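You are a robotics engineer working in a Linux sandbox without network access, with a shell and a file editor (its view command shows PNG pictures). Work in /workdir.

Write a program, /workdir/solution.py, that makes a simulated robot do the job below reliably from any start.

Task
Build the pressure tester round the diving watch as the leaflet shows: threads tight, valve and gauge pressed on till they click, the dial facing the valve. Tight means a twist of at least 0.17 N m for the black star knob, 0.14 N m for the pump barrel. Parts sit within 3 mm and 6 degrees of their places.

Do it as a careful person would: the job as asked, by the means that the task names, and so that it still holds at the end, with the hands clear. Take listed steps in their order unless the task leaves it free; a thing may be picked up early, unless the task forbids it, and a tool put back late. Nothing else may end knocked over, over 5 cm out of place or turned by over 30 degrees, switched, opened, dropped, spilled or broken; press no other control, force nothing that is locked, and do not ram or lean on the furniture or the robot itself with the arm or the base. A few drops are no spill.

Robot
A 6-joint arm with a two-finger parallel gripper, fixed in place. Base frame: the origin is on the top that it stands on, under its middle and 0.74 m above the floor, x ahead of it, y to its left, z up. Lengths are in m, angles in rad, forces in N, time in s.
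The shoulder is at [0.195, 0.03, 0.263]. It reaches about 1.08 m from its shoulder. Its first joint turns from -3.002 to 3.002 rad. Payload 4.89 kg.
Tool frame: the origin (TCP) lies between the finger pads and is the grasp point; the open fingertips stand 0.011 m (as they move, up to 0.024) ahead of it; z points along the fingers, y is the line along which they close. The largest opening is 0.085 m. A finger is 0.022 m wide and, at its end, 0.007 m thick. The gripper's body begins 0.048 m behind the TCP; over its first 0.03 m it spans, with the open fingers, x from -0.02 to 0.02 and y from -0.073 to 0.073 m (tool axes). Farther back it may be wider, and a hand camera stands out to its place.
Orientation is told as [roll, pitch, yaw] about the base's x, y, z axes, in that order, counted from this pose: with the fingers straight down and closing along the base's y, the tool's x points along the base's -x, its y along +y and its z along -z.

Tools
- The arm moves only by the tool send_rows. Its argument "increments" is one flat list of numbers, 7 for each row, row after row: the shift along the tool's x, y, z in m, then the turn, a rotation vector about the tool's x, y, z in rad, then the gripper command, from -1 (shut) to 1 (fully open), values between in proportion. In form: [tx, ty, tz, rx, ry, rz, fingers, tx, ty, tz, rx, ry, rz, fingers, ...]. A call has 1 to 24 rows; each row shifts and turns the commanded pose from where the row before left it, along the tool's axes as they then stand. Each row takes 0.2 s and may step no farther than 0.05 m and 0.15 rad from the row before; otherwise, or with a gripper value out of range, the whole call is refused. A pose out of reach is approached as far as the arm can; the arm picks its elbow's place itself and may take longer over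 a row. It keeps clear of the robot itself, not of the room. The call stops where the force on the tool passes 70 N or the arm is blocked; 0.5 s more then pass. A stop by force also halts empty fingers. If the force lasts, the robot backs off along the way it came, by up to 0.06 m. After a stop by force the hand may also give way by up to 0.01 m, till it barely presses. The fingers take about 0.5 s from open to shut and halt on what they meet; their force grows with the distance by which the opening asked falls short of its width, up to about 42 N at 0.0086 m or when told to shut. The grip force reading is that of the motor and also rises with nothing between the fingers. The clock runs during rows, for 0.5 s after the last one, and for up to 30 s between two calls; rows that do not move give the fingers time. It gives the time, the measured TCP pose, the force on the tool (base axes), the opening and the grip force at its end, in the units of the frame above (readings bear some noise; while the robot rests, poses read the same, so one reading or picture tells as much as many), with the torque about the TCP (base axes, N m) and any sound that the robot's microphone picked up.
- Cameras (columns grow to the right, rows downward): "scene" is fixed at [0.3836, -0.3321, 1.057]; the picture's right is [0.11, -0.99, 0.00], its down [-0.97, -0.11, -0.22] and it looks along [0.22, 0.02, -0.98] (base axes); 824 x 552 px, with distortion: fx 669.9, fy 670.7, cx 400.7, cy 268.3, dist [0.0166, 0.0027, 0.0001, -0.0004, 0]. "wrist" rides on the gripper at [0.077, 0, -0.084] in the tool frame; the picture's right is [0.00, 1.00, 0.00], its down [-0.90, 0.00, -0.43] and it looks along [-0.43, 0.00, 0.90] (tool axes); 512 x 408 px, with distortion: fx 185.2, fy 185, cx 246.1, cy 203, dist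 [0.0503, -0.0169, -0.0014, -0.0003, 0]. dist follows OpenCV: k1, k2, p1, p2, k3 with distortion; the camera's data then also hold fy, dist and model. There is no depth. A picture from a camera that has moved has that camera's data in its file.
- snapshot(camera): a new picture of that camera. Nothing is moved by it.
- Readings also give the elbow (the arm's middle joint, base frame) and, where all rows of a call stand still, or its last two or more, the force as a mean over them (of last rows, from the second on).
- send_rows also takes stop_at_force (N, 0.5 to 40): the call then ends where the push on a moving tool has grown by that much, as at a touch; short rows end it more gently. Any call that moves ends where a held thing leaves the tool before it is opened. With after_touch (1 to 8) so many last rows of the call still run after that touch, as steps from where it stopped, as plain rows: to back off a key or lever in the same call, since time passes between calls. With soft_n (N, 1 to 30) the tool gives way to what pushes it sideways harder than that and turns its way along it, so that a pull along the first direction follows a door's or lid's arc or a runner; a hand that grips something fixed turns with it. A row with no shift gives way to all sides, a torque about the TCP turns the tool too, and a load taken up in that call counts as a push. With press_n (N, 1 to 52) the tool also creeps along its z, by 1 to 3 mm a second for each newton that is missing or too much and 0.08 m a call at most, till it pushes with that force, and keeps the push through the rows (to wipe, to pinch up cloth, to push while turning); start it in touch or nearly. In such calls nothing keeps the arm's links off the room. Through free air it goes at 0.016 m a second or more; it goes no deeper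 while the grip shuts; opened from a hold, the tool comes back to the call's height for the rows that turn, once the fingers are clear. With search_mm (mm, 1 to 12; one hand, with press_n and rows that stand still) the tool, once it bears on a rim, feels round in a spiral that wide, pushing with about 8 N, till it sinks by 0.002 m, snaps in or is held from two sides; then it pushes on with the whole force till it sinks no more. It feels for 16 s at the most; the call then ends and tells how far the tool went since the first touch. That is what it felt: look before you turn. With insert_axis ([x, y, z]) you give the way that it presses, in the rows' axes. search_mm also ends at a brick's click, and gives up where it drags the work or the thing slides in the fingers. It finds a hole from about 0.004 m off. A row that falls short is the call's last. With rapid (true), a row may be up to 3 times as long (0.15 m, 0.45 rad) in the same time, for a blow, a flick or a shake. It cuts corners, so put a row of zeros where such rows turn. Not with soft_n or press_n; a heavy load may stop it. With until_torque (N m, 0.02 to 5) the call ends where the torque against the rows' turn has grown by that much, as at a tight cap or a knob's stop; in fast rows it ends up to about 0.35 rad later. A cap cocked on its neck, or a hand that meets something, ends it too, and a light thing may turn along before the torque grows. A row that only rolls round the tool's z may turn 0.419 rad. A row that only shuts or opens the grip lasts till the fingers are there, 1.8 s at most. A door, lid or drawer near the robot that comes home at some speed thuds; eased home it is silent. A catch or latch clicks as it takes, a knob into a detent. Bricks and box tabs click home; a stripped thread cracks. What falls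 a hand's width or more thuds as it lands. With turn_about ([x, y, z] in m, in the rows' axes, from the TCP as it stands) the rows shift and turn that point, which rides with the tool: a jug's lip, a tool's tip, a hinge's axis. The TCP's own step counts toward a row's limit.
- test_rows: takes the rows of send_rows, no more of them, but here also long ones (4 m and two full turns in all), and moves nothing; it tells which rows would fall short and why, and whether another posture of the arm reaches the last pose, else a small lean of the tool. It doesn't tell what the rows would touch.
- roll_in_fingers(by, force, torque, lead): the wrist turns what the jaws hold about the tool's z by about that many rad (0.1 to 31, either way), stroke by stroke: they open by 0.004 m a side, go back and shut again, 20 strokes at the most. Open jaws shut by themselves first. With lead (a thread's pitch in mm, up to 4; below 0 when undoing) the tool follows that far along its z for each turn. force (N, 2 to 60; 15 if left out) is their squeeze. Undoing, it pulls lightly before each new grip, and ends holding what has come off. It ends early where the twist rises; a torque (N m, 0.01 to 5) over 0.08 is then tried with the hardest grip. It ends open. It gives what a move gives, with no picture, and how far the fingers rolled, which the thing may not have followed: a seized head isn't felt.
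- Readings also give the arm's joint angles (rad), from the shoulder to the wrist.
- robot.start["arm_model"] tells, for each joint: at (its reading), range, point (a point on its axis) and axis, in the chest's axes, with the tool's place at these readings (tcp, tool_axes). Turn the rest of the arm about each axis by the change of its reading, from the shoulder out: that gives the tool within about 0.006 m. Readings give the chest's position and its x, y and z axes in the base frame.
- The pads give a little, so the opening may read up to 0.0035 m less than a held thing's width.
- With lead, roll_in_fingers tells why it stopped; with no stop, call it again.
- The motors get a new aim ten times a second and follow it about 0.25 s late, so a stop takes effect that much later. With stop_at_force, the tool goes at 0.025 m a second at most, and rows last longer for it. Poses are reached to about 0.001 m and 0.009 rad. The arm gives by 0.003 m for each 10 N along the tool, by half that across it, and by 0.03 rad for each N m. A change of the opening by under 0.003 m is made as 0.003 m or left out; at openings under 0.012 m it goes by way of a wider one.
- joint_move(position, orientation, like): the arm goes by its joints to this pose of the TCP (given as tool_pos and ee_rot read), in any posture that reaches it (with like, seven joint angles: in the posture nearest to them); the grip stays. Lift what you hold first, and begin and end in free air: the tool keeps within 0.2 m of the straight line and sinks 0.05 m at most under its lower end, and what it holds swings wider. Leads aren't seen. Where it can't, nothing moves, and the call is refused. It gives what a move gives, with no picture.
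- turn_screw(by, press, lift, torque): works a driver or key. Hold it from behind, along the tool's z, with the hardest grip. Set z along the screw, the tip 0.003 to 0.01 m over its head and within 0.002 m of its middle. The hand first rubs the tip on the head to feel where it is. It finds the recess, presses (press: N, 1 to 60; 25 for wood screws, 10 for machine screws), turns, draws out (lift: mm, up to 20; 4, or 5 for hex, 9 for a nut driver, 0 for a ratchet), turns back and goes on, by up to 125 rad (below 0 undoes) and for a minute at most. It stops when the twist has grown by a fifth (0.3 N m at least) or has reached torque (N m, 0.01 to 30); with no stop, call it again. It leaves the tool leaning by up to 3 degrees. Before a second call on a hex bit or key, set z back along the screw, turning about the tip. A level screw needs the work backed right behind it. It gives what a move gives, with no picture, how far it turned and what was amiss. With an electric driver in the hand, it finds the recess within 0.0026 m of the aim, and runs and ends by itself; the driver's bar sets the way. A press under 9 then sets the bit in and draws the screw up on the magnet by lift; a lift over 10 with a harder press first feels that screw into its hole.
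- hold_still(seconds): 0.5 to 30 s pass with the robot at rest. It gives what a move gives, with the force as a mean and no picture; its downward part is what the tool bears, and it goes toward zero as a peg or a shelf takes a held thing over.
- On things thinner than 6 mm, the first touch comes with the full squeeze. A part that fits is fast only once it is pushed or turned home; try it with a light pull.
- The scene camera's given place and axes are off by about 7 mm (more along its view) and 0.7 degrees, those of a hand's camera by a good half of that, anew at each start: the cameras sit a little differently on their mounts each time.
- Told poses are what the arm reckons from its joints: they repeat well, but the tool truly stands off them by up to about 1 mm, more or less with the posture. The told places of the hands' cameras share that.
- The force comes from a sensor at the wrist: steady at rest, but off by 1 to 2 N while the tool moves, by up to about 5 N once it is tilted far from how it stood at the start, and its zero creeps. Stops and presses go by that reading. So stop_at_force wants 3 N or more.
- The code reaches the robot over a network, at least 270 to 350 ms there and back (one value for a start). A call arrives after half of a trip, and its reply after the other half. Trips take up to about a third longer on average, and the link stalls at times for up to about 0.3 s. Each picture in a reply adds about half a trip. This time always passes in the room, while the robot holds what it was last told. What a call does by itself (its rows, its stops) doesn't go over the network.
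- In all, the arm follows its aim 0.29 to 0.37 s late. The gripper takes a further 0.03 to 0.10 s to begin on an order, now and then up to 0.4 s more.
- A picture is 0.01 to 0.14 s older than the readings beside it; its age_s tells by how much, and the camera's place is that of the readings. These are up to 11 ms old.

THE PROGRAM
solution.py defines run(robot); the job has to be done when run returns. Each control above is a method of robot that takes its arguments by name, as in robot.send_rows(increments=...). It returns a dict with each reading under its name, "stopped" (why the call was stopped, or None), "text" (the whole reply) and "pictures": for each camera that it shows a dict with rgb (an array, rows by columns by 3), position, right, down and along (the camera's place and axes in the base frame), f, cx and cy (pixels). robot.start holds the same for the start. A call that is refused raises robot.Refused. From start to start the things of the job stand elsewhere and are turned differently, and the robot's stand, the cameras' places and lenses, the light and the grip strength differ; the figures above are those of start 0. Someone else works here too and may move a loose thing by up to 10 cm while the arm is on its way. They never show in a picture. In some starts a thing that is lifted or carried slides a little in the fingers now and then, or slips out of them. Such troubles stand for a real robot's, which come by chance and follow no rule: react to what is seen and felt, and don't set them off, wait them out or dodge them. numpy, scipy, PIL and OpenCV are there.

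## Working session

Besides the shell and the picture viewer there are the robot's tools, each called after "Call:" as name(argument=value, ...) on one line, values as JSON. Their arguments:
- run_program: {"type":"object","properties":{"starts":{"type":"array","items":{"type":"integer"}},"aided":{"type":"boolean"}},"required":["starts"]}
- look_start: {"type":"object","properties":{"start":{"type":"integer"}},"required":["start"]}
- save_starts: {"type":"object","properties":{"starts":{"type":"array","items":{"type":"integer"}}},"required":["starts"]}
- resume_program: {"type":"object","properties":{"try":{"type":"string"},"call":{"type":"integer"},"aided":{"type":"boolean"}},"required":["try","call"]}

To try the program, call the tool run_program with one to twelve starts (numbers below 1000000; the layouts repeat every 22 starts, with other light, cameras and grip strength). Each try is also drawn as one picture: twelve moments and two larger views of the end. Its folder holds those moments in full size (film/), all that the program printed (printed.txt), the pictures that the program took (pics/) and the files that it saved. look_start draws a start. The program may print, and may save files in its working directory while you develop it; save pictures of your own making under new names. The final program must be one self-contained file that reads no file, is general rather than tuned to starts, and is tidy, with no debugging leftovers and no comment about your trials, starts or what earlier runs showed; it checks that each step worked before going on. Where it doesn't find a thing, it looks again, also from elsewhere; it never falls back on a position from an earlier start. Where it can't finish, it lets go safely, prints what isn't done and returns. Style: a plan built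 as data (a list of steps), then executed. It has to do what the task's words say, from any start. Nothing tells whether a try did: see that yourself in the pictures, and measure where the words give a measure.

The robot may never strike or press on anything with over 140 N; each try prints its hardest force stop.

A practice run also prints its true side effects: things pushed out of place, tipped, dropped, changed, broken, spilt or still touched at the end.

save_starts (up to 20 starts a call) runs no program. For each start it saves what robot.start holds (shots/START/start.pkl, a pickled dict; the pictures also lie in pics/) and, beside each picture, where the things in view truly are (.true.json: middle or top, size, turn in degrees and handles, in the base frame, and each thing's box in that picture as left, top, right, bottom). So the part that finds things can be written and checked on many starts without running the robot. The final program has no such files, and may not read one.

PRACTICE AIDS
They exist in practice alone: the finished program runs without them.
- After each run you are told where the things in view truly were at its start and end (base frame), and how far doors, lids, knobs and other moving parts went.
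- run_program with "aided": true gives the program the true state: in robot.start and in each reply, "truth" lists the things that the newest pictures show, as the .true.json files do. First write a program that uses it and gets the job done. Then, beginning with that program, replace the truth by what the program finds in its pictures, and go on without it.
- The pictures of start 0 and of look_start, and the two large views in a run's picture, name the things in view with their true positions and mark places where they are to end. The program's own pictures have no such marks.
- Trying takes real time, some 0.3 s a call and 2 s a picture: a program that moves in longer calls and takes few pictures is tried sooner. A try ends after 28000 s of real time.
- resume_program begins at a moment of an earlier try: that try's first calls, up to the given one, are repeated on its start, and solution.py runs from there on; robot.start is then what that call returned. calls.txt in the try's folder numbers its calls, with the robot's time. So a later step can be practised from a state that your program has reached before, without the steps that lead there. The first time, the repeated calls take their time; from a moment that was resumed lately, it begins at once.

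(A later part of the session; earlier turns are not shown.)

```bash
cd /workdir && for s in 0 1 4 5 8 9 11 13 3; do echo "--- $s"; awk '/press the valve on call/,/press the gauge on.* call/' runs/019_start$s/log.txt | grep -E "TAKE|in hand|inserted|pushed|inspected|PRINT|lowered|SHIFTED|located" | cut -c1-170 | head -24; done
```

```text
--- 0
located valve 0.73 [ 832.9 -298.6   14.4] err [-0.1 -0.6 -0.6] tilt 86.7 true 87
TAKE lean 82 hold 0 at [21.9  0.  22.1] cost 1.97 open 29.6 29.6 tilts [4, 7] to [ 530.9 -178.6    6.6] tilt 90
in hand [-0.3  0.   0.1] [-0.  -1.3 -0.3] [0.41 0.54] err [ 0.3 -0.4 -0.4] tilt 88.1 true 87
in hand [-0.3  0.   0.1] [-0.  -1.3 -0.3] [0.64 0.63] err [-1.1 -0.9 -1. ] tilt 90.2 true 90
located valve 0.75 [ 542.2 -172.3    6.5] err [ 0.2 -1.3 -0.5] tilt 84.7 true 87
TAKE lean 45 hold 0 at [19.9  0.  30.6] cost 1.32 open 29.6 29.6 tilts [40, 45] to [ 539.4 -377.4  127.3] tilt 0
in hand [0. 0. 0.] [ 0. -0.  0.] [0.59 0.61] err [-0.8 -0.8 -0.2] tilt 84.5 true 87
in hand [ 3.9  0.1 -0.6] [ 0.4 -9.   0.4] [0.41 0.53] err [-0.3 -0.6  0.6] tilt 8.8 true 2
in hand [ 6.8  0.2 -0.7] [  0.8 -15.8   1. ] [0.47 0.53] err [ 0.7 -1.1 -0.3] tilt 6.3 true 7
lowered 5 2.4
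inserted 2.4 [-0.6 -0.3  2. ]
pushed 12 [ 557.1 -394.2  151.3] [-0.2 -2.4  4.4] 0
pushed 20 [ 556.3 -393.8  149.5] [ 1.2 -1.5  9.1] 0
pushed 28 [ 556.  -393.4  145.6] [-2.4  0.   6.5] 1
inspected 0.7 [0.4 0.4] 1.3 err [-0.1 -1.  -0.1] tilt 1.7 true 3
--- 1
located valve 0.64 [ 477.8 -845.2    6.6] err [ 0.8  0.8 -0.4] tilt 88.8 true 87
TAKE lean 105 hold 0 at [22.4  0.  13.2] cost 2.35 open 29.6 29.6 tilts [16, 15] to [  51.5 -562.     6.6] tilt 90
in hand [ 0. -0.  0.] [-0.  0.  0.] [0.34 0.37] err [ 0.8  1.2 -0.1] tilt 88.7 true 87
PRINT press the valve on: the part slipped out of the fingers
located valve 0.65 [ 357.6 -862.7   14.5] err [ 1.6  0.3 -0.5] tilt 83.4 true 85
TAKE lean 60 hold 0 at [23.1  0.  25.7] cost 2.68 open 29.6 20.6 tilts [27, 61] to [ 213.6 -545.7  126.6] tilt 1
in hand [-0. -0. -0.] [ 0. -0.  0.] [0.42 0.46] err [ 1.4 -0.2 -0.8] tilt 83.7 true 86
in hand [-0. -0. -0.] [ 0. -0.  0.] [0.43 0.45] err [1.  0.6 0.4] tilt 0.8 true 2
in hand [-0. -0. -0.] [ 0. -0.  0.] [0.48 0.51] err [1.2 0.6 0.5] tilt 1.1 true 2
lowered 5 2.5
inserted 2.5 [ 0.4  0.5 -0.8]
pushed 12 [ 193.3 -563.   151.5] [ 3.1 -0.8  4.4] 0
pushed 20 [ 193.8 -563.3  150.2] [-1.4 -2.  12.2] 0
pushed 28 [ 193.9 -563.1  149.4] [ 0.7 -3.2 17.9] 0
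pushed 36 [ 194.6 -562.5  147.2] [-2.9 -0.2 23.8] 1
inspected 0.67 [0.8 0.9] 4.0 err [ 1.2  0.6 -1.3] tilt 4.9 true 6
--- 4
located valve 0.7 [153.  776.5   7.6] err [ 0.  -1.5  0.6] tilt 87.2 true 87
TAKE lean 90 hold 0 at [20.1  0.  19.3] cost 1.87 open 29.6 29.6 tilts [3, 0] to [370.9 465.4   6.6] tilt 90
in hand [-1.7 -0.1  0. ] [-0.   2.3  0.7] [0.45 0.51] err [ 0.9 -2.1  0.2] tilt 84.9 true 87
in hand [-1.7 -0.1  0. ] [-0.   2.3  0.7] [0.61 0.63] err [-0.6  0.6  0.2] tilt 90.1 true 92
located valve 0.7 [380.7 457.8   7.4] err [-0.3 -0.2  0.4] tilt 86.3 true 87
TAKE lean 45 hold 0 at [19.9  0.  30.6] cost 1.28 open 29.6 29.6 tilts [41, 45] to [231.2 541.1 127.7] tilt 0
in hand [-0. -0. -0.] [0. 0. 0.] [0.5  0.54] err [ 0.3 -0.9 -0. ] tilt 85.8 true 88
PRINT press the valve on: the part slipped out of the fingers
located valve 0.74 [368.8 456.3   8.1] err [-0.2 -0.7  1.1] tilt 89.0 true 90
TAKE lean -45 hold 0 at [-18.5   0.   29.2] cost 1.26 open 29.6 29.6 tilts [44, 45] to [231.3 541.1 127.7] tilt 0
in hand [-1.6  0.  -0.7] [-0.   2.9  0. ] [0.58 0.66] err [ 0.4 -1.8  1.3] tilt 92.1 true 90
in hand [-1.6  0.  -0.7] [-0.   2.9  0. ] [0.35 0.36] err [ 0.8 -1.9  1.1] tilt 0.3 true 2
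in hand [-1.6  0.  -0.7] [-0.   2.9  0. ] [0.49 0.49] err [ 1.3 -1.9  0.2] tilt 0.6 true 2
lowered 5 3.5
inserted 3.5 [0.2 1.3 2.5]
pushed 12 [247.9 525.4 155.2] [ 1.1 -1.1  8.8] 0
pushed 20 [247.5 525.6 154.8] [ 2.3 -2.7 11.4] 0
pushed 28 [247.4 526.3 152.5] [ 0.1 -2.7 17.2] 0
pushed 36 [246.5 527.  150.3] [-0.4 -0.8 20. ] 0
pushed 44 [245.9 527.2 145.5] [ 2.  -3.2 20.3] 1
inspected 0.63 [ 0.8 -0.7] 2.6 err [-0.1 -0.7 -0.8] tilt 2.4 true 3
--- 5
located valve 0.78 [ 330.  -819.9   12.2] err [-1.  -0.9 -0.8] tilt 52.4 true 53
TAKE lean -45 hold 0 at [-14.2   0.   33.5] cost 0.55 open 29.6 29.6 tilts [9, 44] to [ 210.9 -448.2  126.4] tilt 1
in hand [-1.1 -0.   0.1] [-0.1  4.6  0.1] [0.55 0.65] err [-0.5 -1.4 -0.8] tilt 56.9 true 53
in hand [ 1.2 -0.1 -0.1] [-0.3 -2.6  0.3] [0.49 0.56] err [-2.1 -1.2 -0.4] tilt 6.4 true 3
in hand [ 1.2 -0.1 -0.1] [-0.3 -2.6  0.3] [0.4  0.42] err [-2.  -1.4 -0.6] tilt 1.0 true 4
lowered 5 3.8
inserted 3.8 [-0.9  0.   3.4]
pushed 12 [ 224.7 -448.4  160.7] [-1.3  1.5  6.6] 0
pushed 20 [ 224.6 -448.2  159. ] [ 2.   2.  10.9] 0
pushed 28 [ 223.5 -448.1  155. ] [ 2.5  2.7 10.1] 1
inspected 0.66 [ 0.2 -0. ] 2.8 err [-1.1 -0.5 -1.3] tilt 2.1 true 2
--- 8
located valve 0.75 [ 627.8 -405.9   16.2] err [0.8 0.1 1.2] tilt 85.9 true 87
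TAKE lean -60 hold 0 at [-20.6   0.   27.7] cost 1.38 open 20.6 20.6 tilts [26, 60] to [ 550.  -252.4  128.1] tilt 0
in hand [-0.4 -0.1 -0.2] [-0.7 -0.4  1.3] [0.63 0.74] err [1.6 0.3 1.9] tilt 86.0 true 88
in hand [-0.3 -0.1 -0.2] [-0.7 -0.4  1.3] [0.54 0.57] err [0.2 1.5 0.2] tilt 0.4 true 2
in hand [-0.3 -0.1 -0.2] [-0.7 -0.4  1.3] [0.52 0.55] err [-0.6  2.5  0.7] tilt 0.4 true 2
lowered 5 1.7
inserted 1.7 [-0.3 -0.5  1.6]
pushed 12 [ 542.8 -234.4  152.9] [1.3 2.  6.2] 0
pushed 20 [ 542.8 -234.5  152.4] [1.4 1.9 9.8] 0
pushed 28 [ 543.6 -235.8  150.8] [ 1.8 -0.3 15.4] 0
pushed 36 [ 544.3 -237.4  148.1] [ 0.7 -2.4 18.1] 0
inspected 0.73 [4.  3.4] 21.5 err [ 1.1 -0.5 -0.2] tilt 21.4 true 22
inspected 0.76 [4.7 3.1] 25.7 err [ 0.2 -0.2  0.4] tilt 25.7 true 26
PRINT press the valve on: the red bleed valve does not click
located valve 0.75 [ 551.7 -257.2  140.2] err [ 0.7 -0.2  0.2] tilt 26.7 true 27
TAKE lean -22 hold 0 at [-7.7  0.  37.8] cost 0.50 open 29.6 29.6 tilts [4, 23] to [ 549.4 -252.9  128.1] tilt 0
in hand [-1.8 -0.2 -0.1] [-1.1  2.4  0.5] [0.55 0.64] err [ 1.5 -1.1  0.6] tilt 28.7 true 27
in hand [-1.8 -0.2 -0.1] [-1.1  2.4  0.5] [0.59 0.58] err [ 0.7 -0.3  0.7] tilt 0.2 true 1
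in hand [-1.8 -0.2 -0.1] [-1.1  2.4  0.5] [0.6  0.61] err [ 0.7 -0.6  0.2] tilt 0.4 true 2
lowered 5 4.1
inserted 4.1 [ 0.9 -0.1  1.8]
pushed 12 [ 546.  -245.6  165.9] [-0.3  0.8  6.6] 0
pushed 20 [ 546.4 -245.6  164.8] [-0.1  2.3 12.9] 0
pushed 28 [ 546.6 -246.5  163.3] [ 0.8  0.8 18. ] 0
--- 9
located valve 0.73 [797.  330.5  10.7] err [ 0.   0.5 -0.3] tilt 61.5 true 63
TAKE lean 60 hold 0 at [19.1  0.  30.3] cost 0.96 open 29.6 29.6 tilts [6, 60] to [750.3 218.9 127.5] tilt 0
in hand [ 0.8  0.  -0. ] [ 0.1 -0.2  0.1] [0.42 0.48] err [-0.8  1.4  0.9] tilt 61.9 true 64
in hand [ 0.8  0.  -0. ] [ 0.1 -0.2  0.1] [0.4 0.4] err [-1.   0.5  0.9] tilt 0.2 true 2
in hand [ 0.8  0.1 -0. ] [ 0.1 -0.2  0.1] [0.47 0.5 ] err [-1.2  0.1  0. ] tilt 0.5 true 2
lowered 5 -1.1
inserted -1.1 [-0.5  0.2  3.7]
pushed 12 [737.4 205.6 153.1] [-0.7  0.2  6.2] 0
pushed 20 [737.1 205.2 151.8] [-0.3 -2.2  8.9] 1
inspected 0.73 [ 0.7 -0.5] 6.0 err [ 0.1  1.2 -0.8] tilt 5.8 true 6
PRINT press the valve on: the red bleed valve does not sit right
inspected 0.69 [ 0.7 -0.4] 5.8 err [ 0.1  1.2 -0.7] tilt 5.7 true 6
PRINT press the valve on: the red bleed valve does not sit right
inspected 0.67 [0.9 0.2] 5.7 err [ 0.2  1.4 -0.1] tilt 5.6 true 6
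PRINT press the valve on: the red bleed valve does not sit right
inspected 0.67 [ 0.9 -0.2] 5.9 err [ 0.2  1.2 -0.5] tilt 5.8 true 6
PRINT press the valve on: the red bleed valve does not sit right
inspected 0.73 [ 0.6 -0.6] 6.2 err [ 0.1  1.3 -0.9] tilt 6.1 true 6
PRINT press the valve on: the red bleed valve does not sit right
--- 11
located valve 0.7 [ 337.9 -804.5   16.5] err [-0.1  0.5  1.5] tilt 86.3 true 87
TAKE lean 82 hold 0 at [21.9  0.  22.1] cost 2.43 open 29.6 29.6 tilts [15, 7] to [  23.1 -513.3    6.6] tilt 90
in hand [0.3 0.1 0. ] [-0.3 -0.2 -1.9] [0.54 0.62] err [-0.3  0.1  1.5] tilt 86.0 true 88
in hand [0.3 0.1 0.1] [-0.3 -0.2 -1.9] [0.6  0.61] err [0.2 0.6 2.1] tilt 90.0 true 91
  SHIFTED red bleed valve 7 tilt 91 -> 86 z 0.007
located valve 0.79 [  36.4 -514.2    8.7] err [ 0.4 -0.2  1.7] tilt 83.1 true 86
TAKE lean 60 hold 0 at [19.1  0.  30.3] cost 1.18 open 29.6 29.6 tilts [24, 60] to [ 214.  -449.7  117.6] tilt 0
in hand [ 1.4  0.2 -0.3] [ 0.2 -0.7  0.4] [0.54 0.64] err [ 1.8 -0.3  2.8] tilt 84.1 true 87
in hand [ 1.5  0.2 -0.3] [ 0.2 -0.7  0.4] [0.44 0.46] err [-1.  -2.   1.8] tilt 0.2 true 3
in hand [ 1.5  0.2 -0.3] [ 0.2 -0.7  0.4] [0.45 0.45] err [-0.7 -1.4  1.9] tilt 0.4 true 4
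PRINT press the valve on: the part slipped out of the fingers
located valve 0.5 [  58.6 -628.3   11.1] err [-157.4 -183.3 -118.9] tilt 130.9 true 23
PRINT press the valve on: no grip on the red bleed valve was found
located valve 0.54 [  55.5 -625.1   14.8] err [-160.5 -180.1 -115.2] tilt 134.6 true 23
PRINT press the valve on: no grip on the red bleed valve was found
located valve 0.47 [  55.6 -625.    14.8] err [-160.4 -180.  -115.2] tilt 141.8 true 23
PRINT press the valve on: no grip on the red bleed valve was found
located valve 0.51 [  57.7 -625.8   17.2] err [-158.3 -180.8 -112.8] tilt 141.3 true 23
PRINT press the valve on: no grip on the red bleed valve was found
--- 13
located valve 0.76 [ 296.8 -802.6   16.4] err [-0.2 -0.6  1.4] tilt 87.3 true 87
TAKE lean 38 hold 0 at [17.   0.  31.5] cost 1.06 open 29.6 29.6 tilts [50, 37] to [ 212.9 -550.8  117.1] tilt 0
in hand [-0.4  0.3 -0.1] [0.2 0.6 0.1] [0.58 0.64] err [-0.  -0.5  0.8] tilt 86.5 true 87
in hand [-0.4  0.3 -0.1] [0.2 0.6 0.1] [0.67 0.69] err [-0.9 -2.4 -0.2] tilt 0.3 true 1
in hand [-0.4  0.3 -0.1] [0.2 0.6 0.1] [0.68 0.68] err [-1.4 -1.5 -0.5] tilt 0.6 true 1
lowered 5 2.9
inserted 2.9 [-3.5  1.2  2.6]
pushed 12 [ 201.9 -565.2  148.2] [-3.8 -0.8  9.3] 0
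pushed 20 [ 201.7 -565.2  147.1] [-3.4 -0.2 12.9] 0
pushed 28 [ 201.4 -565.2  145.5] [-3.2  0.9 17.2] 0
pushed 36 [ 202.8 -563.4  138.8] [-3.2  0.3 13.3] 1
inspected 0.75 [1.5 0.1] 6.9 err [-0.7 -1.4 -0.5] tilt 7.0 true 7
PRINT press the valve on: the red bleed valve does not sit right
inspected 0.74 [1.7 0. ] 7.0 err [-0.4 -1.4 -0.6] tilt 7.1 true 7
PRINT press the valve on: the red bleed valve does not sit right
inspected 0.71 [ 1.7 -0. ] 7.4 err [-0.8 -1.2 -0.7] tilt 7.5 true 7
PRINT press the valve on: the red bleed valve does not sit right
inspected 0.72 [1.3 0.4] 7.5 err [-0.7 -1.2 -0.2] tilt 7.5 true 7
PRINT press the valve on: the red bleed valve does not sit right
inspected 0.72 [ 1.5 -0.1] 8.1 err [-1.  -1.1 -0.8] tilt 8.2 true 7
PRINT press the valve on: the red bleed valve does not sit right
--- 3
located valve 0.76 [ 415.1 -918.5    8. ] err [ 2.1 -0.5  1. ] tilt 84.0 true 87
TAKE lean 52 hold 0 at [21.2  0.  27.9] cost 2.00 open 20.6 20.6 tilts [33, 53] to [ 221.1 -559.9  116.6] tilt 0
in hand [ 1.3  0.1 -0.3] [ 0.5 -0.9  0.6] [0.36 0.43] err [2.6 0.8 1.8] tilt 84.8 true 87
in hand [ 4.   0.1 -0.6] [-0.1 -6.6 -0. ] [0.32 0.46] err [-1.2 -2.   1.9] tilt 5.9 true 1
in hand [ 4.1  0.  -0.6] [-0.1 -6.6 -0. ] [0.48 0.51] err [-1.2 -2.3  2.2] tilt 0.5 true 6
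lowered 5 4.7
inserted 4.7 [ 0.4 -2.9 -4. ]
pushed 12 [ 200.3 -572.7  141.2] [ 0.8 -2.2  5.3] 0
pushed 20 [ 200.5 -572.6  139.7] [-0.7 -2.2  9.9] 0
pushed 28 [ 200.9 -572.7  135. ] [-1.1 -2.3  5.3] 1
inspected 0.7 [ 0.9 -1.2] 0.2 err [ 1.5 -1.2 -1.4] tilt 0.2 true 1
```

```bash
cd /workdir && for s in 0 1 2 3 4 5 6 7 8 9 11 13; do echo "--- $s: $(grep -c TAKE runs/019_start$s/log.txt) takes; $(grep -E '^PRINT' runs/019_start$s/log.txt | cut -c7-100 | uniq -c | tr -s ' ' | tr '\n' ';')"; grep -E "held thing left" runs/019_start$s/log.txt | cut -c1-130; done; ls runs | tr '\n' ' '; grep -l slipped runs/*/printed.txt
```

```text
--- 0: 18 takes;  1 tighten knob 2: the black star knob does not get tight; 2 slide the plunger into the barrel: the pump plunger does not sit right;
--- 1: 19 takes;  1 press the valve on: the part slipped out of the fingers; 1 press the gauge on, its dial facing the valve: the pressure gauge does not sit right; 5 slide the plunger into the barrel: the pump plunger does not sit right;
659 send 24  t1379 [ 366.4 -840.2  157.8] F [ 0.5  0.2 -0.6] T [0.0, 0.07, -0.01] o 4.3 0.1 stopped in row 14: the held thing left
--- 2: 0 takes; 
--- 3: 5 takes;  1 screw the pump barrel onto its stud: the part slipped out of the fingers; 4 screw the pump barrel onto its stud: the pump barrel was not found;
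280 send 24  t677 [  76.5 -623.   105.7] F [ 0.6 -0.6  0.6] T [0.12, 0.08, 0.0] o 16.0 0.1 stopped in row 24: the held thing left 
--- 4: 20 takes;  1 run knob 2 down its rod: the tester is not where it was; 1 press the valve on: the part slipped out of the fingers; 1 slide the plunger into the barrel: the pump plunger does not sit right; 1 slide the plunger into the barrel: a pose was out of reach; 3 slide the plunger into the barrel: the pump plunger does not sit right;
701 send 24  t1486 [369.8 462.4 100. ] F [1.2 1.6 0.3] T [-0.19, 0.08, 0.13] o 5.3 0.0 stopped in row 7: the held thing left the t
--- 5: 19 takes;  1 tighten knob 2: the black star knob does not get tight; 1 slide the plunger into the barrel: the pump plunger does not sit right; 1 slide the plunger into the barrel: a pose was out of reach; 1 slide the plunger into the barrel: the pump plunger does not sit right; 1 slide the plunger into the barrel: a pose was out of reach; 1 slide the plunger into the barrel: the pump plunger does not sit right;
--- 6: 10 takes;  1 tighten knob 3: the black star knob is tight short of its seat; 1 tighten knob 2: the black star knob does not get tight; 1 tighten knob 2: the black star knob is tight short of its seat; 5 tighten knob 3: the black star knob is tight short of its seat;
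--- 7: 1 takes;  1 lay the black ring round the boss: the part slipped out of the fingers; 4 lay the black ring round the boss: no grip on the black seal ring was found;
93 send 9  t221 [ 557.9 -219.2   75.3] F [ 0.5 -0.4  0.3] T [0.06, 0.08, -0.01] o 53.3 0.2 stopped in row 3: the held thing left t
--- 8: 22 takes;  1 press the valve on: the red bleed valve does not click; 5 slide the plunger into the barrel: the pump plunger does not sit right;
--- 9: 10 takes;  5 press the valve on: the red bleed valve does not sit right;
--- 11: 4 takes;  1 press the valve on: the part slipped out of the fingers; 4 press the valve on: no grip on the red bleed valve was found;
186 send 3 {'press_n': 10, 'search_mm': 3} t406 [ 194.5 -463.9  145.8] F [-4.4 -2.6  2.1] T [0.03, -0.17, -0.2] o 4.4 0.1 stopped 
--- 13: 3 takes;  5 press the valve on: the red bleed valve does not sit right;
003_start12 004_start12 005_start12 005_start20 005_start4 006_start12 007_start36 008_start1 008_start10 008_start12 008_start34 008_start5 008_start56 009_start0 009_start1 009_start10 009_start2 009_start3 009_start4 009_start5 009_start6 009_start7 009_start8 009_start9 010_start16 011_start16 012_start12 013_start12 014_start12 014_start16 015_start12 016_start12 017_start11 017_start14 017_start17 018_start11 018_start14 018_start17 018_start3 019_start0 019_start1 019_start11 019_start13 019_start2 019_start3 019_start4 019_start5 019_start6 019_start7 019_start8 019_start9 runs/018_start11/printed.txt
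runs/018_start14/printed.txt
runs/018_start3/printed.txt
runs/019_start1/printed.txt
runs/019_start11/printed.txt
runs/019_start3/printed.txt
runs/019_start4/printed.txt
runs/019_start7/printed.txt
```

```bash
cd /workdir && cat src/40_view.py src/45_search.py
```

```text
# ---------------------------------------------------------------- pictures

# Shades of each colour: log(red / green), log(blue / green) and log brightness, then the spread of each.
SHADES = [(MAT, -.14, -.18, .1, .02, .02, .25), (MAT, -.13, -.19, -.4, .03, .03, .3),
          (WOOD, .17, -.27, .1, .025, .035, .25), (WOOD, .2, -.32, -.5, .04, .06, .35),
          (NOTHING, -.06, -.21, 0, .035, .02, .3), (NOTHING, .02, -.235, 0, .035, .022, .3), (NOTHING, .09, -.255, 0, .035, .025, .3),
          (BLUE, -.19, .23, -.15, .06, .05, .25), (BLUE, -.16, .13, -.7, .06, .07, .3), (BLUE, -.1, .13, .15, .04, .04, .15),
          (BLACK, .02, -.01, -.95, .045, .05, .3), (BLACK, .02, 0, -.45, .03, .035, .2),
          (BLACK, .09, -.12, -.65, .04, .05, .2), (BLACK, -.05, -.08, -.65, .035, .04, .2),
          (METAL, .01, 0, .25, .03, .035, .3), (METAL, .02, -.03, -.3, .06, .06, .3),
          (BRASS, .22, -.64, -.25, .08, .08, .35), (BRASS, .1, -.45, .2, .05, .11, .25), (BRASS, .03, -.15, .5, .03, .1, .1),
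          (RED, .85, -.1, -.45, .14, .07, .35), (RED, .55, -.12, -.3, .15, .06, .4),
          (ORANGE, .61, -.38, -.2, .05, .04, .25), (ORANGE, .6, -.37, -.9, .08, .07, .3),
          (GLASS, -.19, -.13, -.1, .025, .025, .2), (GLASS, -.1, -.125, -.1, .035, .028, .2),
          (GLASS, -.02, -.145, -.1, .035, .028, .2), (GLASS, .06, -.18, -.1, .035, .025, .2),
          (RIM, -.135, -.096, 0, .025, .022, .15), (RIM, -.054, -.04, .1, .035, .03, .2),
          (RIM, -.01, -.105, 0, .035, .022, .15), (RIM, .07, -.155, 0, .028, .022, .15),
          (DIAL, -.13, .15, -.5, .07, .07, .35), (DIAL, -.03, .04, .1, .04, .04, .35),
          (STEEL, -.03, -.02, -.2, .12, .14, .35),
          (WHITE, .03, -.04, .4, .03, .04, .25), (WHITE, .04, -.08, -.05, .05, .05, .25)]
SHADE_LOW, SHADE_STEP, SHADE_COUNT = np.array([-.6, -1.1, -2]), np.array([.02, .02, .1]), (90, 90, 28)
MAT_COLOUR = np.array([0.85, 1, 0.81])
WHITE_LEVEL = 25000


@lru_cache(None)
def likeness_table():
    """For every shade, how well it fits each colour: from -1 to 1, stored as 0 to 200."""
    axes = [low + step * (np.arange(count) + 0.5) for low, step, count in zip(SHADE_LOW, SHADE_STEP, SHADE_COUNT)]
    density, count = np.zeros((len(COLOURS) + 1,) + SHADE_COUNT, np.float32), np.zeros(len(COLOURS) + 1, np.float32)
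    for colour, *numbers in SHADES:
        bells = [np.exp(-0.5 * ((axis - mean) / width) ** 2) / width for axis, mean, width in zip(axes, numbers, numbers[3:])]
        density[colour] += np.einsum("i,j,k->ijk", *bells)
        count[colour] += 1
    density = density.reshape(len(count), -1).T / count
    share = np.full(len(count), 0.03, np.float32)
    share[[MAT, WOOD, NOTHING, RIM]] = 0.12, 0.12, 0.12, 0
    odds = np.log((density[:, :-1] + 1) / (density @ share + 1.5)[:, None])
    return np.round(np.clip(odds, -2, 2) * 50 + 100).astype(np.uint8)


def shade_index(samples):
    logs = np.log(samples.astype(np.float32) / WHITE_LEVEL + 0.15)
    shades = (logs[..., 0] - logs[..., 1], logs[..., 2] - logs[..., 1], logs.mean(-1))
    return np.ravel_multi_index([((s - low) / step).astype(int) for s, low, step in zip(shades, SHADE_LOW, SHADE_STEP)],
                                SHADE_COUNT, mode="clip")


def likeness(samples, colours):
    return likeness_table()[shade_index(samples), colours] / 100 - 1


class Camera:
    """What is learnt about a camera on the way: how it truly sits on its mount, and how it shows the mat."""

    def __init__(self):
        self.error = np.eye(4)
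        self.mat = np.array([140.0, 165, 135])


class View:
    """A picture, freed of distortion and colour cast, and the pose from which it was taken."""

    def __init__(self, picture, camera, tool=None, opening=WIDEST, held=Solid()):
        self.camera, self.tool, self.opening, self.held = camera, tool, opening, held
        self.focal, self.middle = picture["f"], np.array([picture["cx"], picture["cy"]])
        lens = np.array([[self.focal, 0, self.middle[0]], [0, picture["fy"], self.middle[1]], [0, 0, 1]])
        ideal = np.array([[self.focal, 0, self.middle[0]], [0, self.focal, self.middle[1]], [0, 0, 1]])
        self.size = picture["rgb"].shape[1::-1]
        maps = cv2.initUndistortRectifyMap(lens, np.array(picture["dist"], float), None, ideal, self.size, cv2.CV_32FC1)
        self.filled = ((maps[0] > 1) & (maps[0] < self.size[0] - 2) & (maps[1] > 1) & (maps[1] < self.size[1] - 2))[::2, ::2]
        image = cv2.GaussianBlur(picture["rgb"].astype(np.float32), (0, 0), 0.6)
        some = image[::3, ::3].reshape(-1, 3)
        green = some[(some[:, 1] > 1.07 * some[:, [0, 2]].max(1)) & (some[:, 1] > 90)]
        if len(green) > 0.03 * len(some):
            camera.mat = np.median(green, 0)
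        image = cv2.remap(image, *maps, cv2.INTER_CUBIC) * (WHITE_LEVEL * MAT_COLOUR / camera.mat)
        self.image = np.clip(image, 0, 65535).astype(np.uint16)
        axes = np.stack([picture["right"], picture["down"], picture["along"]], 1)
        self.told = frame(Rotation.from_matrix(axes).as_matrix(), picture["position"])
        self.depths = {}

    @property
    def pose(self):
        return self.told @ self.camera.error

    @property
    def eye(self):
        return self.pose[:3, 3]

    def project(self, points):
        """The pixels and depths of points."""
        local = (points - self.eye) @ self.pose[:3, :3]
        return self.focal * local[..., :2] / np.maximum(local[..., 2:], 1e-3) + self.middle, local[..., 2]

    def rays(self, pixels):
        flat = (pixels - self.middle) / self.focal
        return np.concatenate([flat, np.ones_like(flat[..., :1])], -1) @ self.pose[:3, :3].T

    def grid(self):
        """Every second pixel."""
        return np.stack(np.meshgrid(*map(np.arange, self.filled.shape[::-1])), -1) * 2 + 0.5

    def free_depths(self):
        """How far the camera sees, at the grid's pixels, before the robot or what it holds gets in the way."""
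        key = (self.held, tuple(np.round(self.camera.error[:3, 3] / MM)))
        if key not in self.depths:
            robot = ROBOT_PLATE if self.tool is None else ROBOT_PLATE + (gripper(self.opening) + self.held).at(self.tool)
            depths = np.where(self.filled, np.minimum(robot.cast(self.eye, self.rays(self.grid()))[0], 9), 0)
            self.depths = {key: ndimage.minimum_filter(depths, 3, mode="constant")}
        return self.depths[key]

    def free_depth(self, pixels):
        index = np.clip(pixels // 2, 0, np.array(self.filled.shape[::-1]) - 1).astype(int)
        return self.free_depths()[index[..., 1], index[..., 0]]

    def sees(self, points):
        pixels, depth = self.project(points)
        return (depth > 0.02) & (depth < self.free_depth(pixels))

    def sample(self, pixels):
        return cv2.remap(self.image, pixels.astype(np.float32), None, cv2.INTER_LINEAR).astype(np.float32)


# ---------------------------------------------------------------- fitting shapes to pictures

@dataclass
class Match:
    """How the edges of a shape lie against those in a picture."""
    points: np.ndarray
    pieces: np.ndarray
    slopes: np.ndarray
    offsets: np.ndarray
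    weights: np.ndarray
    clear: np.ndarray


def match_edges(view, solid, pose, reach, others=Solid()):
    """Looks for the solid's edges in the picture, up to reach pixels from where they are expected."""
    eye = spot(inverse(pose), view.eye)
    points, ways, pieces = solid.outline(eye, solid.spacing)
    seen = view.sees(apply(pose, points))
    points, ways, pieces = points[seen], ways[seen], pieces[seen]
    around = others.between(view.eye, pose[:3, 3], solid.extent).at(inverse(pose))
    scene = solid + around[around.colours != GLASS]
    seen = scene[scene.colours != GLASS].cast(eye, points - eye)[0] > 1 - 0.8 * MM / norm(points - eye)
    points, ways, pieces = points[seen], ways[seen], pieces[seen]
    if not len(points):
        return None
    to_camera = inverse(view.pose) @ pose
    local, ways = apply(to_camera, points), ways @ to_camera[:3, :3].T
    flat = local[:, :2] / local[:, 2:]
    ahead = ways[:, :2] - flat * ways[:, 2:]
    across = unit(ahead)[:, ::-1] * (1, -1)
    slopes = np.hstack([across, -(across * flat).sum(1, keepdims=True)]) * view.focal / local[:, 2:]
    steps = np.arange(-2 * reach - 3, 2 * reach + 4) / 2
    pixels = (view.focal * flat + view.middle)[:, None] + steps[:, None] * across[:, None]
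    profile = sum(view.sample(pixels + side * unit(ahead)[:, None]) for side in (-1, 0, 1)) / 3

    change = (profile[:, 2:] - profile[:, :-2]) / WHITE_LEVEL
    grey = change.mean(-1, keepdims=True)
    contrast = norm(grey + (change - grey) * np.where(np.isin(solid.colours[pieces], (GLASS, RIM)), 4, 2)[:, None, None])
    before, here, after = contrast[:, 1:-3], contrast[:, 2:-2], contrast[:, 3:-1]

    beside = view.rays(pixels[:, 2 * reach + 3 + np.array([-2, 2])]) @ pose[:3, :3]
    first, second = solid.colour_of(solid.cast(eye, beside)[1]).T
    agreement = 1
    for own, other, side in ((first, second, profile[:, :-6]), (second, first, profile[:, 6:])):
        fits = np.where((own == NOTHING)[:, None], 0.4 - 0.6 * likeness(side, other[:, None]), likeness(side, own[:, None]))
        agreement = agreement * np.clip(0.65 + 0.55 * fits, 0.15, 1)

    strength = np.where((here > before) & (here >= after), here ** 2 / (here ** 2 + 0.06 ** 2), 0) * agreement
    steps = steps[3:-3]
    best = np.arange(len(points)), (strength * here ** 0.3 * np.exp(-0.7 * (steps / reach) ** 2)).argmax(1)
    offsets = steps[best[1]] + 0.25 * (after - before)[best] / np.maximum((2 * here - before - after)[best], 1e-6)
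    clear = np.minimum(norm(ahead) * 1.5, 1) * np.where(first == second, 0.25, 1)
    return Match(points, pieces, slopes, np.where(strength[best] > 0, offsets, 0), strength[best] * clear, clear)


def spread_of(shift_mm, turn_deg):
    """The information matrix for a pose that is known to so much along and about its axes."""
    return np.diag(np.concatenate([np.broadcast_to(shift_mm, 3) * MM, np.broadcast_to(turn_deg, 3) * DEG]) ** -2.0)


LOOSE = spread_of(5, 8)
MOUNT = spread_of(4, 0.5)


def fit(views, solid, pose, reaches=(5, 4, 3, 2, 2), known=LOOSE, others=Solid(), camera=None):
    """The pose at which the solid's edges fit the pictures best. A camera's mount is corrected with it."""
    prior = pose
    for reach in reaches:
        rows, offsets, weights = [np.zeros((0, 12))], [np.zeros(0)], [np.zeros(0)]
        for view in views:
            match = match_edges(view, solid, pose, reach, others)
            if match:
                to_camera = inverse(view.pose) @ pose
                own = match.slopes @ to_camera[:3, :3]
                mount = -np.hstack([match.slopes, np.cross(apply(to_camera, match.points), match.slopes)])
                rows.append(np.hstack([own, np.cross(match.points, own), mount * (view.camera is camera)]))
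                offsets.append(match.offsets)
                weights.append(match.weights)
        rows, offsets, weights = np.concatenate(rows), np.concatenate(offsets), np.concatenate(weights)
        held = block_diag(known, MOUNT)
        pull = -held @ np.concatenate([to_step(inverse(prior) @ pose), to_step(camera.error if camera else np.eye(4))])
        step = np.zeros(12)
        for width in np.array([1.5, 0.9, 0.6, 0.45]) * reach:
            trust = weights / (1 + ((offsets - rows @ step) / width) ** 2) ** 2
            step = np.linalg.solve((rows.T * trust) @ rows + held, rows.T @ (trust * offsets) + pull)
        pose = pose @ from_step(step[:6])
        if camera:
            camera.error = camera.error @ from_step(step[6:])
    return pose


def edge_score(views, solid, pose, others=Solid()):
    """The share of the solid's edges that the pictures show where they should be."""
    matches = [match for match in (match_edges(view, solid, pose, 2, others) for view in views) if match]
    found = sum((match.weights * np.exp(-match.offsets ** 2)).sum() for match in matches)
    return found / (sum(match.clear.sum() for match in matches) + 5)


def colour_score(views, solid, pose, others=Solid()):
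    """How well the pictures show the solid's colours inside its outline, and others just outside: -1 to 1."""
    placed, inside, outside = solid.at(pose), [], []
    for view in views:
        pixels = view.project(apply(pose, solid.edges(solid.spacing)[0]))[0]
        low, high = np.maximum(pixels.min(0) - 5, 0), np.minimum(pixels.max(0) + 5, view.size)
        if np.any(high - low < 8):
            continue
        stride = max(1, np.sqrt(np.prod(high - low)) / 45)
        grid = np.stack(np.meshgrid(*[np.arange(a, b, stride) for a, b in zip(low, high)]), -1)
        rays = view.rays(grid)
        depth, piece = placed.cast(view.eye, rays)
        if np.all(piece == NOTHING):
            continue
        gap, nearest = ndimage.distance_transform_edt(piece == NOTHING, return_indices=True)
        around = others.between(view.eye, pose[:3, 3], solid.extent)
        cover = np.minimum(around[around.colours != GLASS].cast(view.eye, rays)[0], view.free_depth(grid))
        seen = depth[tuple(nearest)] < cover + 2 * MM
        fits = likeness(view.sample(grid), solid.colours[piece[tuple(nearest)]])
        inside.extend(fits[seen & (gap == 0)])
        outside.extend(-fits[seen & (gap * stride > 1.5) & (gap <= max(1.5, 4 / stride))])
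    return 0.65 * np.sum(inside) / (len(inside) + 20) + 0.35 * np.sum(outside) / (len(outside) + 20)


def score(views, solid, pose, others=Solid()):
    return (edge_score(views, solid, pose, others) + colour_score(views, solid, pose, others)) / 2
# ---------------------------------------------------------------- searching the pictures

class Volume:
    """A block of space in which each cell knows how well the pictures show it in each colour."""

    def __init__(self, views, origin, low, high, grain, masked=Solid()):
        self.views, self.grain = views, grain
        self.corner = origin @ shift(low)
        self.shape = tuple(np.ceil((np.array(high) - low) / grain).astype(int)[::-1] + 1)
        self.shades = [shade_index(view.image).astype(np.int32) for view in views]
        self.planes = [self.warps(view, masked) for view in views]
        self.known = {}

    def warps(self, view, masked):
        """For each level of cells: the map from cells to pixels, and how well the camera sees each cell."""
        to_camera = (inverse(view.pose) @ self.corner)[:3] * ([self.grain] * 3 + [1])
        to_pixels = np.array([[view.focal, 0, view.middle[0]], [0, view.focal, view.middle[1]], [0, 0, 1]]) @ to_camera
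        depth = to_camera[2, 0] * np.arange(self.shape[2]) + to_camera[2, 1] * np.arange(self.shape[1])[:, None]
        hidden = masked.cast(view.eye, view.rays(view.grid()))[1] != NOTHING
        depths, planes = np.where(ndimage.binary_dilation(hidden), 0, view.free_depths()), []
        for level in range(self.shape[0]):
            warp = np.stack([to_pixels[:, 0], to_pixels[:, 1], to_pixels[:, 2] * level + to_pixels[:, 3]], 1)
            free = self.warped(depths, np.diag([0.5, 0.5, 1]) @ warp)
            away = depth + warp[2, 2]
            planes.append((warp, np.where((away > 0.02) & (away < free), np.minimum(view.focal / away, 1500) ** 2 / 1e4, 0).astype(np.uint8)))
        return planes

    def warped(self, image, warp):
        return cv2.warpPerspective(image, warp, self.shape[:0:-1], flags=cv2.INTER_LINEAR | cv2.WARP_INVERSE_MAP)

    def places(self, colour):
        """The middles of the lowest level's cells that have a colour."""
        return apply(self.corner, np.argwhere(self.cells(colour)[:1] > 30)[:, ::-1] * self.grain)

    def cells(self, colour):
        if colour not in self.known:
            total, count = np.zeros((2,) + self.shape, np.float32)
            for shades, planes in zip(self.shades, self.planes):
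                image = np.take(likeness_table()[:, colour], shades) / np.float32(100) - 1
                for level, (warp, seen) in enumerate(planes):
                    total[level] += self.warped(image, warp) * seen
                    count[level] += seen
            self.known[colour] = np.round(100 * total / (count + 5)).astype(np.int8)
        return self.known[colour]


@lru_cache(None)
def patterns(kind):
    """For each way that a kind of thing may lie: its pose, and points on it and round it with colours and weights."""
    found, random = [], np.random.default_rng(0)
    for up in kind.ups:
        pose = swing(up, Z) @ shift(-kind.solid.middle)
        pose = shift(-Z * kind.solid.at(pose).bounds()[0][:, 2].min()) @ pose
        solid = kind.solid.at(pose)
        reach = np.abs(solid.bounds())[..., :2].max() + 2.5 * kind.grain
        grid = np.stack(np.meshgrid(*[np.linspace(-reach, reach, 48)] * 2, solid.middle[2:]), -1)[:, :, 0]
        points, colours = [], []
        for way in -tilts(Z, 25)[::-2]:
            depth, piece = solid.cast(grid - way, np.broadcast_to(way, grid.shape))
            hit = piece != NOTHING
            points.extend(grid[hit] + (depth[hit, None] - 1) * way)
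            colours.extend(solid.colours[piece[hit]])
        gap, nearest = ndimage.distance_transform_edt(~hit, return_indices=True)
        rim = np.abs(gap * 2 * reach / 47 - 1.6 * kind.grain) < 0.6 * kind.grain
        points, colours = np.array(points)[np.not_equal(colours, STEEL)], np.array(colours)[np.not_equal(colours, STEEL)]
        on, off = random.permutation(len(points))[:90], random.permutation(rim.sum())[:45]
        anchor = np.argmax([np.sum(colours[norm(points - point) < 1.5 * kind.grain] == colour) * np.mean(colours == colour)
                            for point, colour in zip(points[on], colours[on])])
        on[[0, anchor]] = on[[anchor, 0]]
        halo = (grid + Z * (1 - depth[tuple(nearest)])[..., None])[rim][off]
        weights = np.bincount(colours[on])[colours[on]] ** -0.35
        found.append((pose, np.vstack([points[on], halo]), np.append(colours[on], solid.colours[piece[tuple(nearest)]][rim][off]),
                      np.append(0.65 * weights / weights.sum(), np.full(len(off), -0.35 / len(off)))))
    return found


def matches(volume, kind, allowed):
    """The rough poses in which a kind of thing suits the colours in a volume, and how well."""
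    found, shape = [], np.array(volume.shape[::-1])
    for (pose, points, colours, weights), floor in itertools.product(patterns(kind), kind.floors):
        angles = round_about(1 if kind.folds != 1 and abs(pose[2, 2]) > 0.99 else kind.turns)
        pose, points = shift(Z * floor * MM) @ pose, points + Z * (floor * MM - volume.corner[2, 3])
        offsets = np.round(apply(turn(Z, angles), points) / volume.grain).astype(int)
        offsets[..., 2] = np.clip(offsets[..., 2], 0, shape[2] - 1)
        anchors = np.argwhere(volume.cells(colours[0])[offsets[0, 0, 2]] > 0)[:, ::-1]
        turned = np.repeat(np.arange(len(angles)), len(anchors))
        places = (anchors - offsets[:, :1, :2]).reshape(-1, 2)
        total = np.zeros(len(places))
        for number, (colour, weight) in enumerate(zip(colours, weights)):
            x, y = np.clip(places + offsets[turned, number, :2], 0, shape[:2] - 1).T
            total += volume.cells(colour)[offsets[0, number, 2], y, x] * (weight / 100)
            if number in (5, 15, 40):
                keep = total > (-0.25 if number < 40 else 0) * weights[:number + 1].sum()
                places, turned, total = places[keep], turned[keep], total[keep]
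        best = np.argsort(-total)[:min(np.sum(total > 0), 3000)]
        table = volume.corner @ shift(-Z * volume.corner[2, 3])
        poses = table @ shift(np.pad(places[best] * volume.grain, ((0, 0), (0, 1)))) @ turn(Z, angles)[turned[best]] @ pose
        keep = allowed(poses, floor) if allowed else slice(None)
        found.append((total[best][keep], poses[keep]))
    return [np.concatenate(column) for column in zip(*found)]


def likeliest(kind, totals, poses, count):
    """The best of the poses that differ from each other."""
    best = []
    while len(best) < count and len(totals):
        best.append(poses[totals.argmax()])
        keep = ~alike(kind, poses, best[-1])
        totals, poses = totals[keep], poses[keep]
    return best


def guesses(volume, kind, count, allowed=None):
    return likeliest(kind, *matches(volume, kind, allowed), count)


def centre(kind, poses):
    return spot(poses, kind.solid.middle)


def alike(kind, poses, pose, angle=35 * DEG):
    """Whether poses are much the same as a pose."""
    near = norm(centre(kind, poses) - centre(kind, pose)) < 8 * kind.solid.spacing
    near &= poses[..., :3, 2] @ pose[:3, 2] > np.cos(angle)
    return near & (poses[..., :3, 0] @ pose[:3, 0] > np.cos(angle)) if kind.folds == 1 else near


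def best_views(views, point, count, radius=0.02):
    """The views that show the space round a point largest."""
    probes = point + radius * np.vstack([np.zeros(3), X, -X, Y, -Y])
    merit = [view.sees(probes).mean() ** 2 * view.focal / norm(point - view.eye) for view in views]
    return [views[i] for i in np.argsort(merit)[::-1][:count] if merit[i] > 0]


def refine(views, kind, pose, others=Solid(), reaches=None):
    """A rough pose made exact, with its score."""
    known = spread_of((15, 15, 0.5), (0.1, 0.1, 8)) if kind.ups is UPRIGHT else LOOSE
    centred = kind.solid.centred
    reaches = reaches or (10, 7) * (kind is cylinder) + (5, 3, 2, 2)
    results = []
    for angle in (0, np.pi / kind.folds) if kind.folds > 1 else (0,):
        start = pose @ turn(Z, angle) @ shift(kind.solid.middle)
        fitted = fit(views, centred, start, reaches, known, others)
        results.append((score(views, centred, fitted, others) + kind.faintness, fitted @ shift(-kind.solid.middle)))
    return max(results, key=lambda result: result[0])
```

```bash
cd /workdir && grep -hE "held thing left" runs/018_start*/log.txt | cut -c1-150; grep -h "" runs/018_start*/printed.txt | cut -c1-130| uniq -c; echo; sed -n '/press the valve on call/,$p' runs/019_start11/log.txt | sed -n '52,82p' | cut -c1-220; echo; sed -n '78,104p' runs/019_start7/log.txt | cut -c1-200
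```

```text
102 send 8  t240 [ 435.7 -780.1   88.3] F [0.5 1.  0. ] T [-0.14, 0.11, 0.02] o 12.7 0.0 stopped in row 8: the held thing left the too 
61 send 15  t146 [ 240.5 -423.9  211.5] F [ 0.5 -0.7  1. ] T [0.09, 0.05, -0.02] o 0.0 35.3 stopped in row 9: the held thing left the too {'heard': 't
326 send 7  t697 [ 413.4 -362.3  134.7] F [ 0.2  0.5 -0.9] T [-0.1, 0.04, -0.01] o 54.4 0.1 stopped in row 7: the held thing left the too 
198 send 24  t427 [  82.  -651.8  191.5] F [ 0.4 -0.2  1. ] T [0.03, 0.01, 0.01] o 4.3 0.1 stopped in row 24: the held thing left the to {'heard': 'th
      1 lower the lid over the rods: the part slipped out of the fingers
      1 no click
      5 press the gauge on, its dial facing the valve: no grip on the pressure gauge was found
      1 lay the black ring round the boss: the part slipped out of the fingers
      4 lay the watch on the stand: no clear way for the arm
      1 set the cylinder on the black ring: the part slipped out of the fingers
      1 set the lip seal into the cylinder: the orange lip seal does not sit right
      1 tighten knob 3: the black star knob does not get tight
      1 tighten knob 3: the tester is not where it was
      1 tighten knob 3: the black star knob does not get tight
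      1 tighten knob 3: the tester is not where it was
      1 tighten knob 3: the tester's base was not found
      2 no click
      2 slide the plunger into the barrel: the pump plunger does not go home
      1 slide the plunger into the barrel: the pump plunger does not sit right
      2 slide the plunger into the barrel: the pump plunger does not go home
      1 press the valve on: the red bleed valve has been moved
      1 press the valve on: the part slipped out of the fingers
      3 press the valve on: no grip on the red bleed valve was found

TAKE lean 60 hold 0 at [19.1  0.  30.3] cost 1.18 open 29.6 29.6 tilts [24, 60] to [ 214.  -449.7  117.6] tilt 0
164 send 1  t362 [  38.9 -516.2   68. ] F [1.  0.7 0.6] T [-0.11, 0.14, 0.03] o 29.6 0.0  
165 send 10  t365 [  69.4 -525.6   75.4] F [ 0.8  1.8 -0.6] T [-0.24, 0.2, 0.12] o 29.6 0.1  
166 snap 50
> reach_for
167 send 4  t367 [  58.1 -522.1   48. ] F [0.7 2.  0.4] T [-0.27, 0.14, 0.15] o 29.6 0.0  
168 send 3 {'stop_at_force': 5} t369 [  51.5 -520.1   31.9] F [0.9 1.6 0.7] T [-0.21, 0.14, 0.14] o 29.6 0.1  
169 send 3 {'stop_at_force': 3} t371 [  50.  -519.7   30.4] F [0.9 0.9 0.6] T [-0.12, 0.16, 0.11] o 29.6 0.0  
reached 0.77 [-0.6 -0.1 -0.5] [ 0.1  0.1 -0. ]
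170 send 1  t372 [  50.  -519.8   30.3] F [0.9 1.7 0.8] T [-0.23, 0.14, 0.13] o 13.7 31.3  
171 send 3 {'stop_at_force': 8} t374 [  50.3 -519.8   41.9] F [ 2.2  1.5 -0.1] T [-0.18, 0.34, 0.12] o 13.7 30.6  
172 send 4  t376 [  49.9 -519.5   80.5] F [ 1.2  1.4 -0.9] T [-0.17, 0.26, 0.11] o 13.7 31.2  
> look
173 snap 51
in hand [ 1.4  0.2 -0.3] [ 0.2 -0.7  0.4] [0.54 0.64] err [ 1.8 -0.3  2.8] tilt 84.1 true 87
174 send 24  t382 [ 166.9 -458.8  175.6] F [-3.3 -1.9  0.5] T [0.15, -0.29, -0.2] o 13.7 31.0  
175 send 6  t384 [ 198.2 -463.7  191.4] F [-4.2 -2.5  2. ] T [0.01, -0.13, -0.18] o 13.7 31.4  
> look
176 snap 52
in hand [ 1.5  0.2 -0.3] [ 0.2 -0.7  0.4] [0.44 0.46] err [-1.  -2.   1.8] tilt 0.2 true 3
> sight
host seen 0.48 [ 0.3 -0.1 -0.7] [0.1 0.2 0.1] [ 239.  -450.3] -90.2
177 send 1  t386 [ 197.9 -464.4  191.3] F [-4.  -2.6  1.4] T [0.07, -0.19, -0.14] o 13.7 31.1  
178 send 5 {'stop_at_force': 10} t389 [ 197.7 -465.2  154.3] F [-4.4 -3.5  2.4] T [0.04, -0.12, -0.09] o 13.7 30.7  
> look
179 snap 53
in hand [ 1.5  0.2 -0.3] [ 0.2 -0.7  0.4] [0.45 0.45] err [-0.7 -1.4  1.9] tilt 0.4 true 4
> sight
host seen 0.57 [ 0.1  0.1 -1. ] [-0.   0.1  0. ] [ 238.9 -450.7] -90.1
180 send 1  t391 [ 198.  -464.3  154.3] F [-4.1 -3.2  2.8] T [-0.01, -0.07, -0.09] o 13.7 31.4  
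181 send 1 {'stop_at_force': 10} t392 [ 198.8 -465.5  152.2] F [-4.6 -2.8  2.9] T [-0.05, -0.08, -0.18] o 13.7 31.3  

> look
66 snap 26
in hand [-1.2 -0.2 -0.5] [ 1.3 -0.9  0.2] [0.7  0.72] err [ 0.1 -0.4  1.9] tilt 0.1 true 1
> sight
host seen 0.7 [0. 0. 1.] [-0.1  0.1  0. ] [ 558.4 -220.4] -45.0
67 send 1  t163 [ 540.7 -199.9  183.1] F [ 1.5 -0.5 -0.2] T [0.08, 0.19, -0.06] o 4.3 33.9  
68 send 15 {'stop_at_force': 10} t169 [ 540.9 -200.1   68.8] F [ 0.8 -0.7 -0.5] T [0.09, 0.11, -0.03] o 4.3 33.6  
> look
69 snap 27
in hand [-1.2 -0.1 -0.5] [ 1.3 -0.9  0.2] [0.71 0.72] err [0.7 0.1 1.8] tilt 0.1 true 1
> sight
host seen 0.61 [0.  0.  0.1] [-0.   0.2  0. ] [ 558.3 -220. ] -44.9
70 send 1  t171 [ 540.8 -200.1   68.8] F [ 1.  -0.4 -0.5] T [0.06, 0.15, -0.03] o 4.3 33.5  
71 send 1 {'stop_at_force': 10} t172 [ 539.7 -199.6   65.7] F [ 1.4  0.3 -0.8] T [-0.04, 0.2, -0.03] o 4.3 33.8  
72 send 2  t173 [ 540.7 -200.1   65.9] F [ 1.   0.3 -1. ] T [-0.04, 0.16, -0.02] o 4.3 33.9  
73 send 22 {'stop_at_force': 5} t176 [ 540.5 -200.1   60.7] F [ 0.9 -0.5  0.3] T [0.04, 0.12, -0.04] o 4.3 33.6 stopped in row 9: the force on the tool chang 
inserted 13.0 [-0.1 -0.8  1.3]
  SHIFTED black seal ring 7 tilt 1 -> 8 z 0.029
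74 send 4  t178 [ 540.8 -200.    68.9] F [ 0.6 -0.4 -0.8] T [0.06, 0.1, -0.06] o 22.9 0.0  
75 send 8  t181 [ 540.6 -199.6  178.2] F [ 1.3 -0.3 -0.6] T [0.03, 0.18, -0.05] o 22.9 0.0  
> inspect
76 send 1  t182 [ 540.5 -199.6  178.1] F [ 1.2 -0.4 -0.6] T [0.06, 0.17, -0.07] o 22.9 0.1  
77 send 1  t184 [ 540.5 -199.6  178.1] F [ 1.3 -0.4 -0.7] T [0.06, 0.18, -0.07] o 85.1 0.0  
78 send 5  t186 [ 578.1 -185.5  127.5] F [ 1.  -0.6 -0.3] T [0.08, 0.13, -0.06] o 85.1 0.1  
79 snap 28
80 send 23  t192 [ 557.3 -164.   163.9] F [ 0.6 -0.8 -0.9] T [0.09, 0.07, -0.05] o 85.1 0.0  
81 snap 29
```

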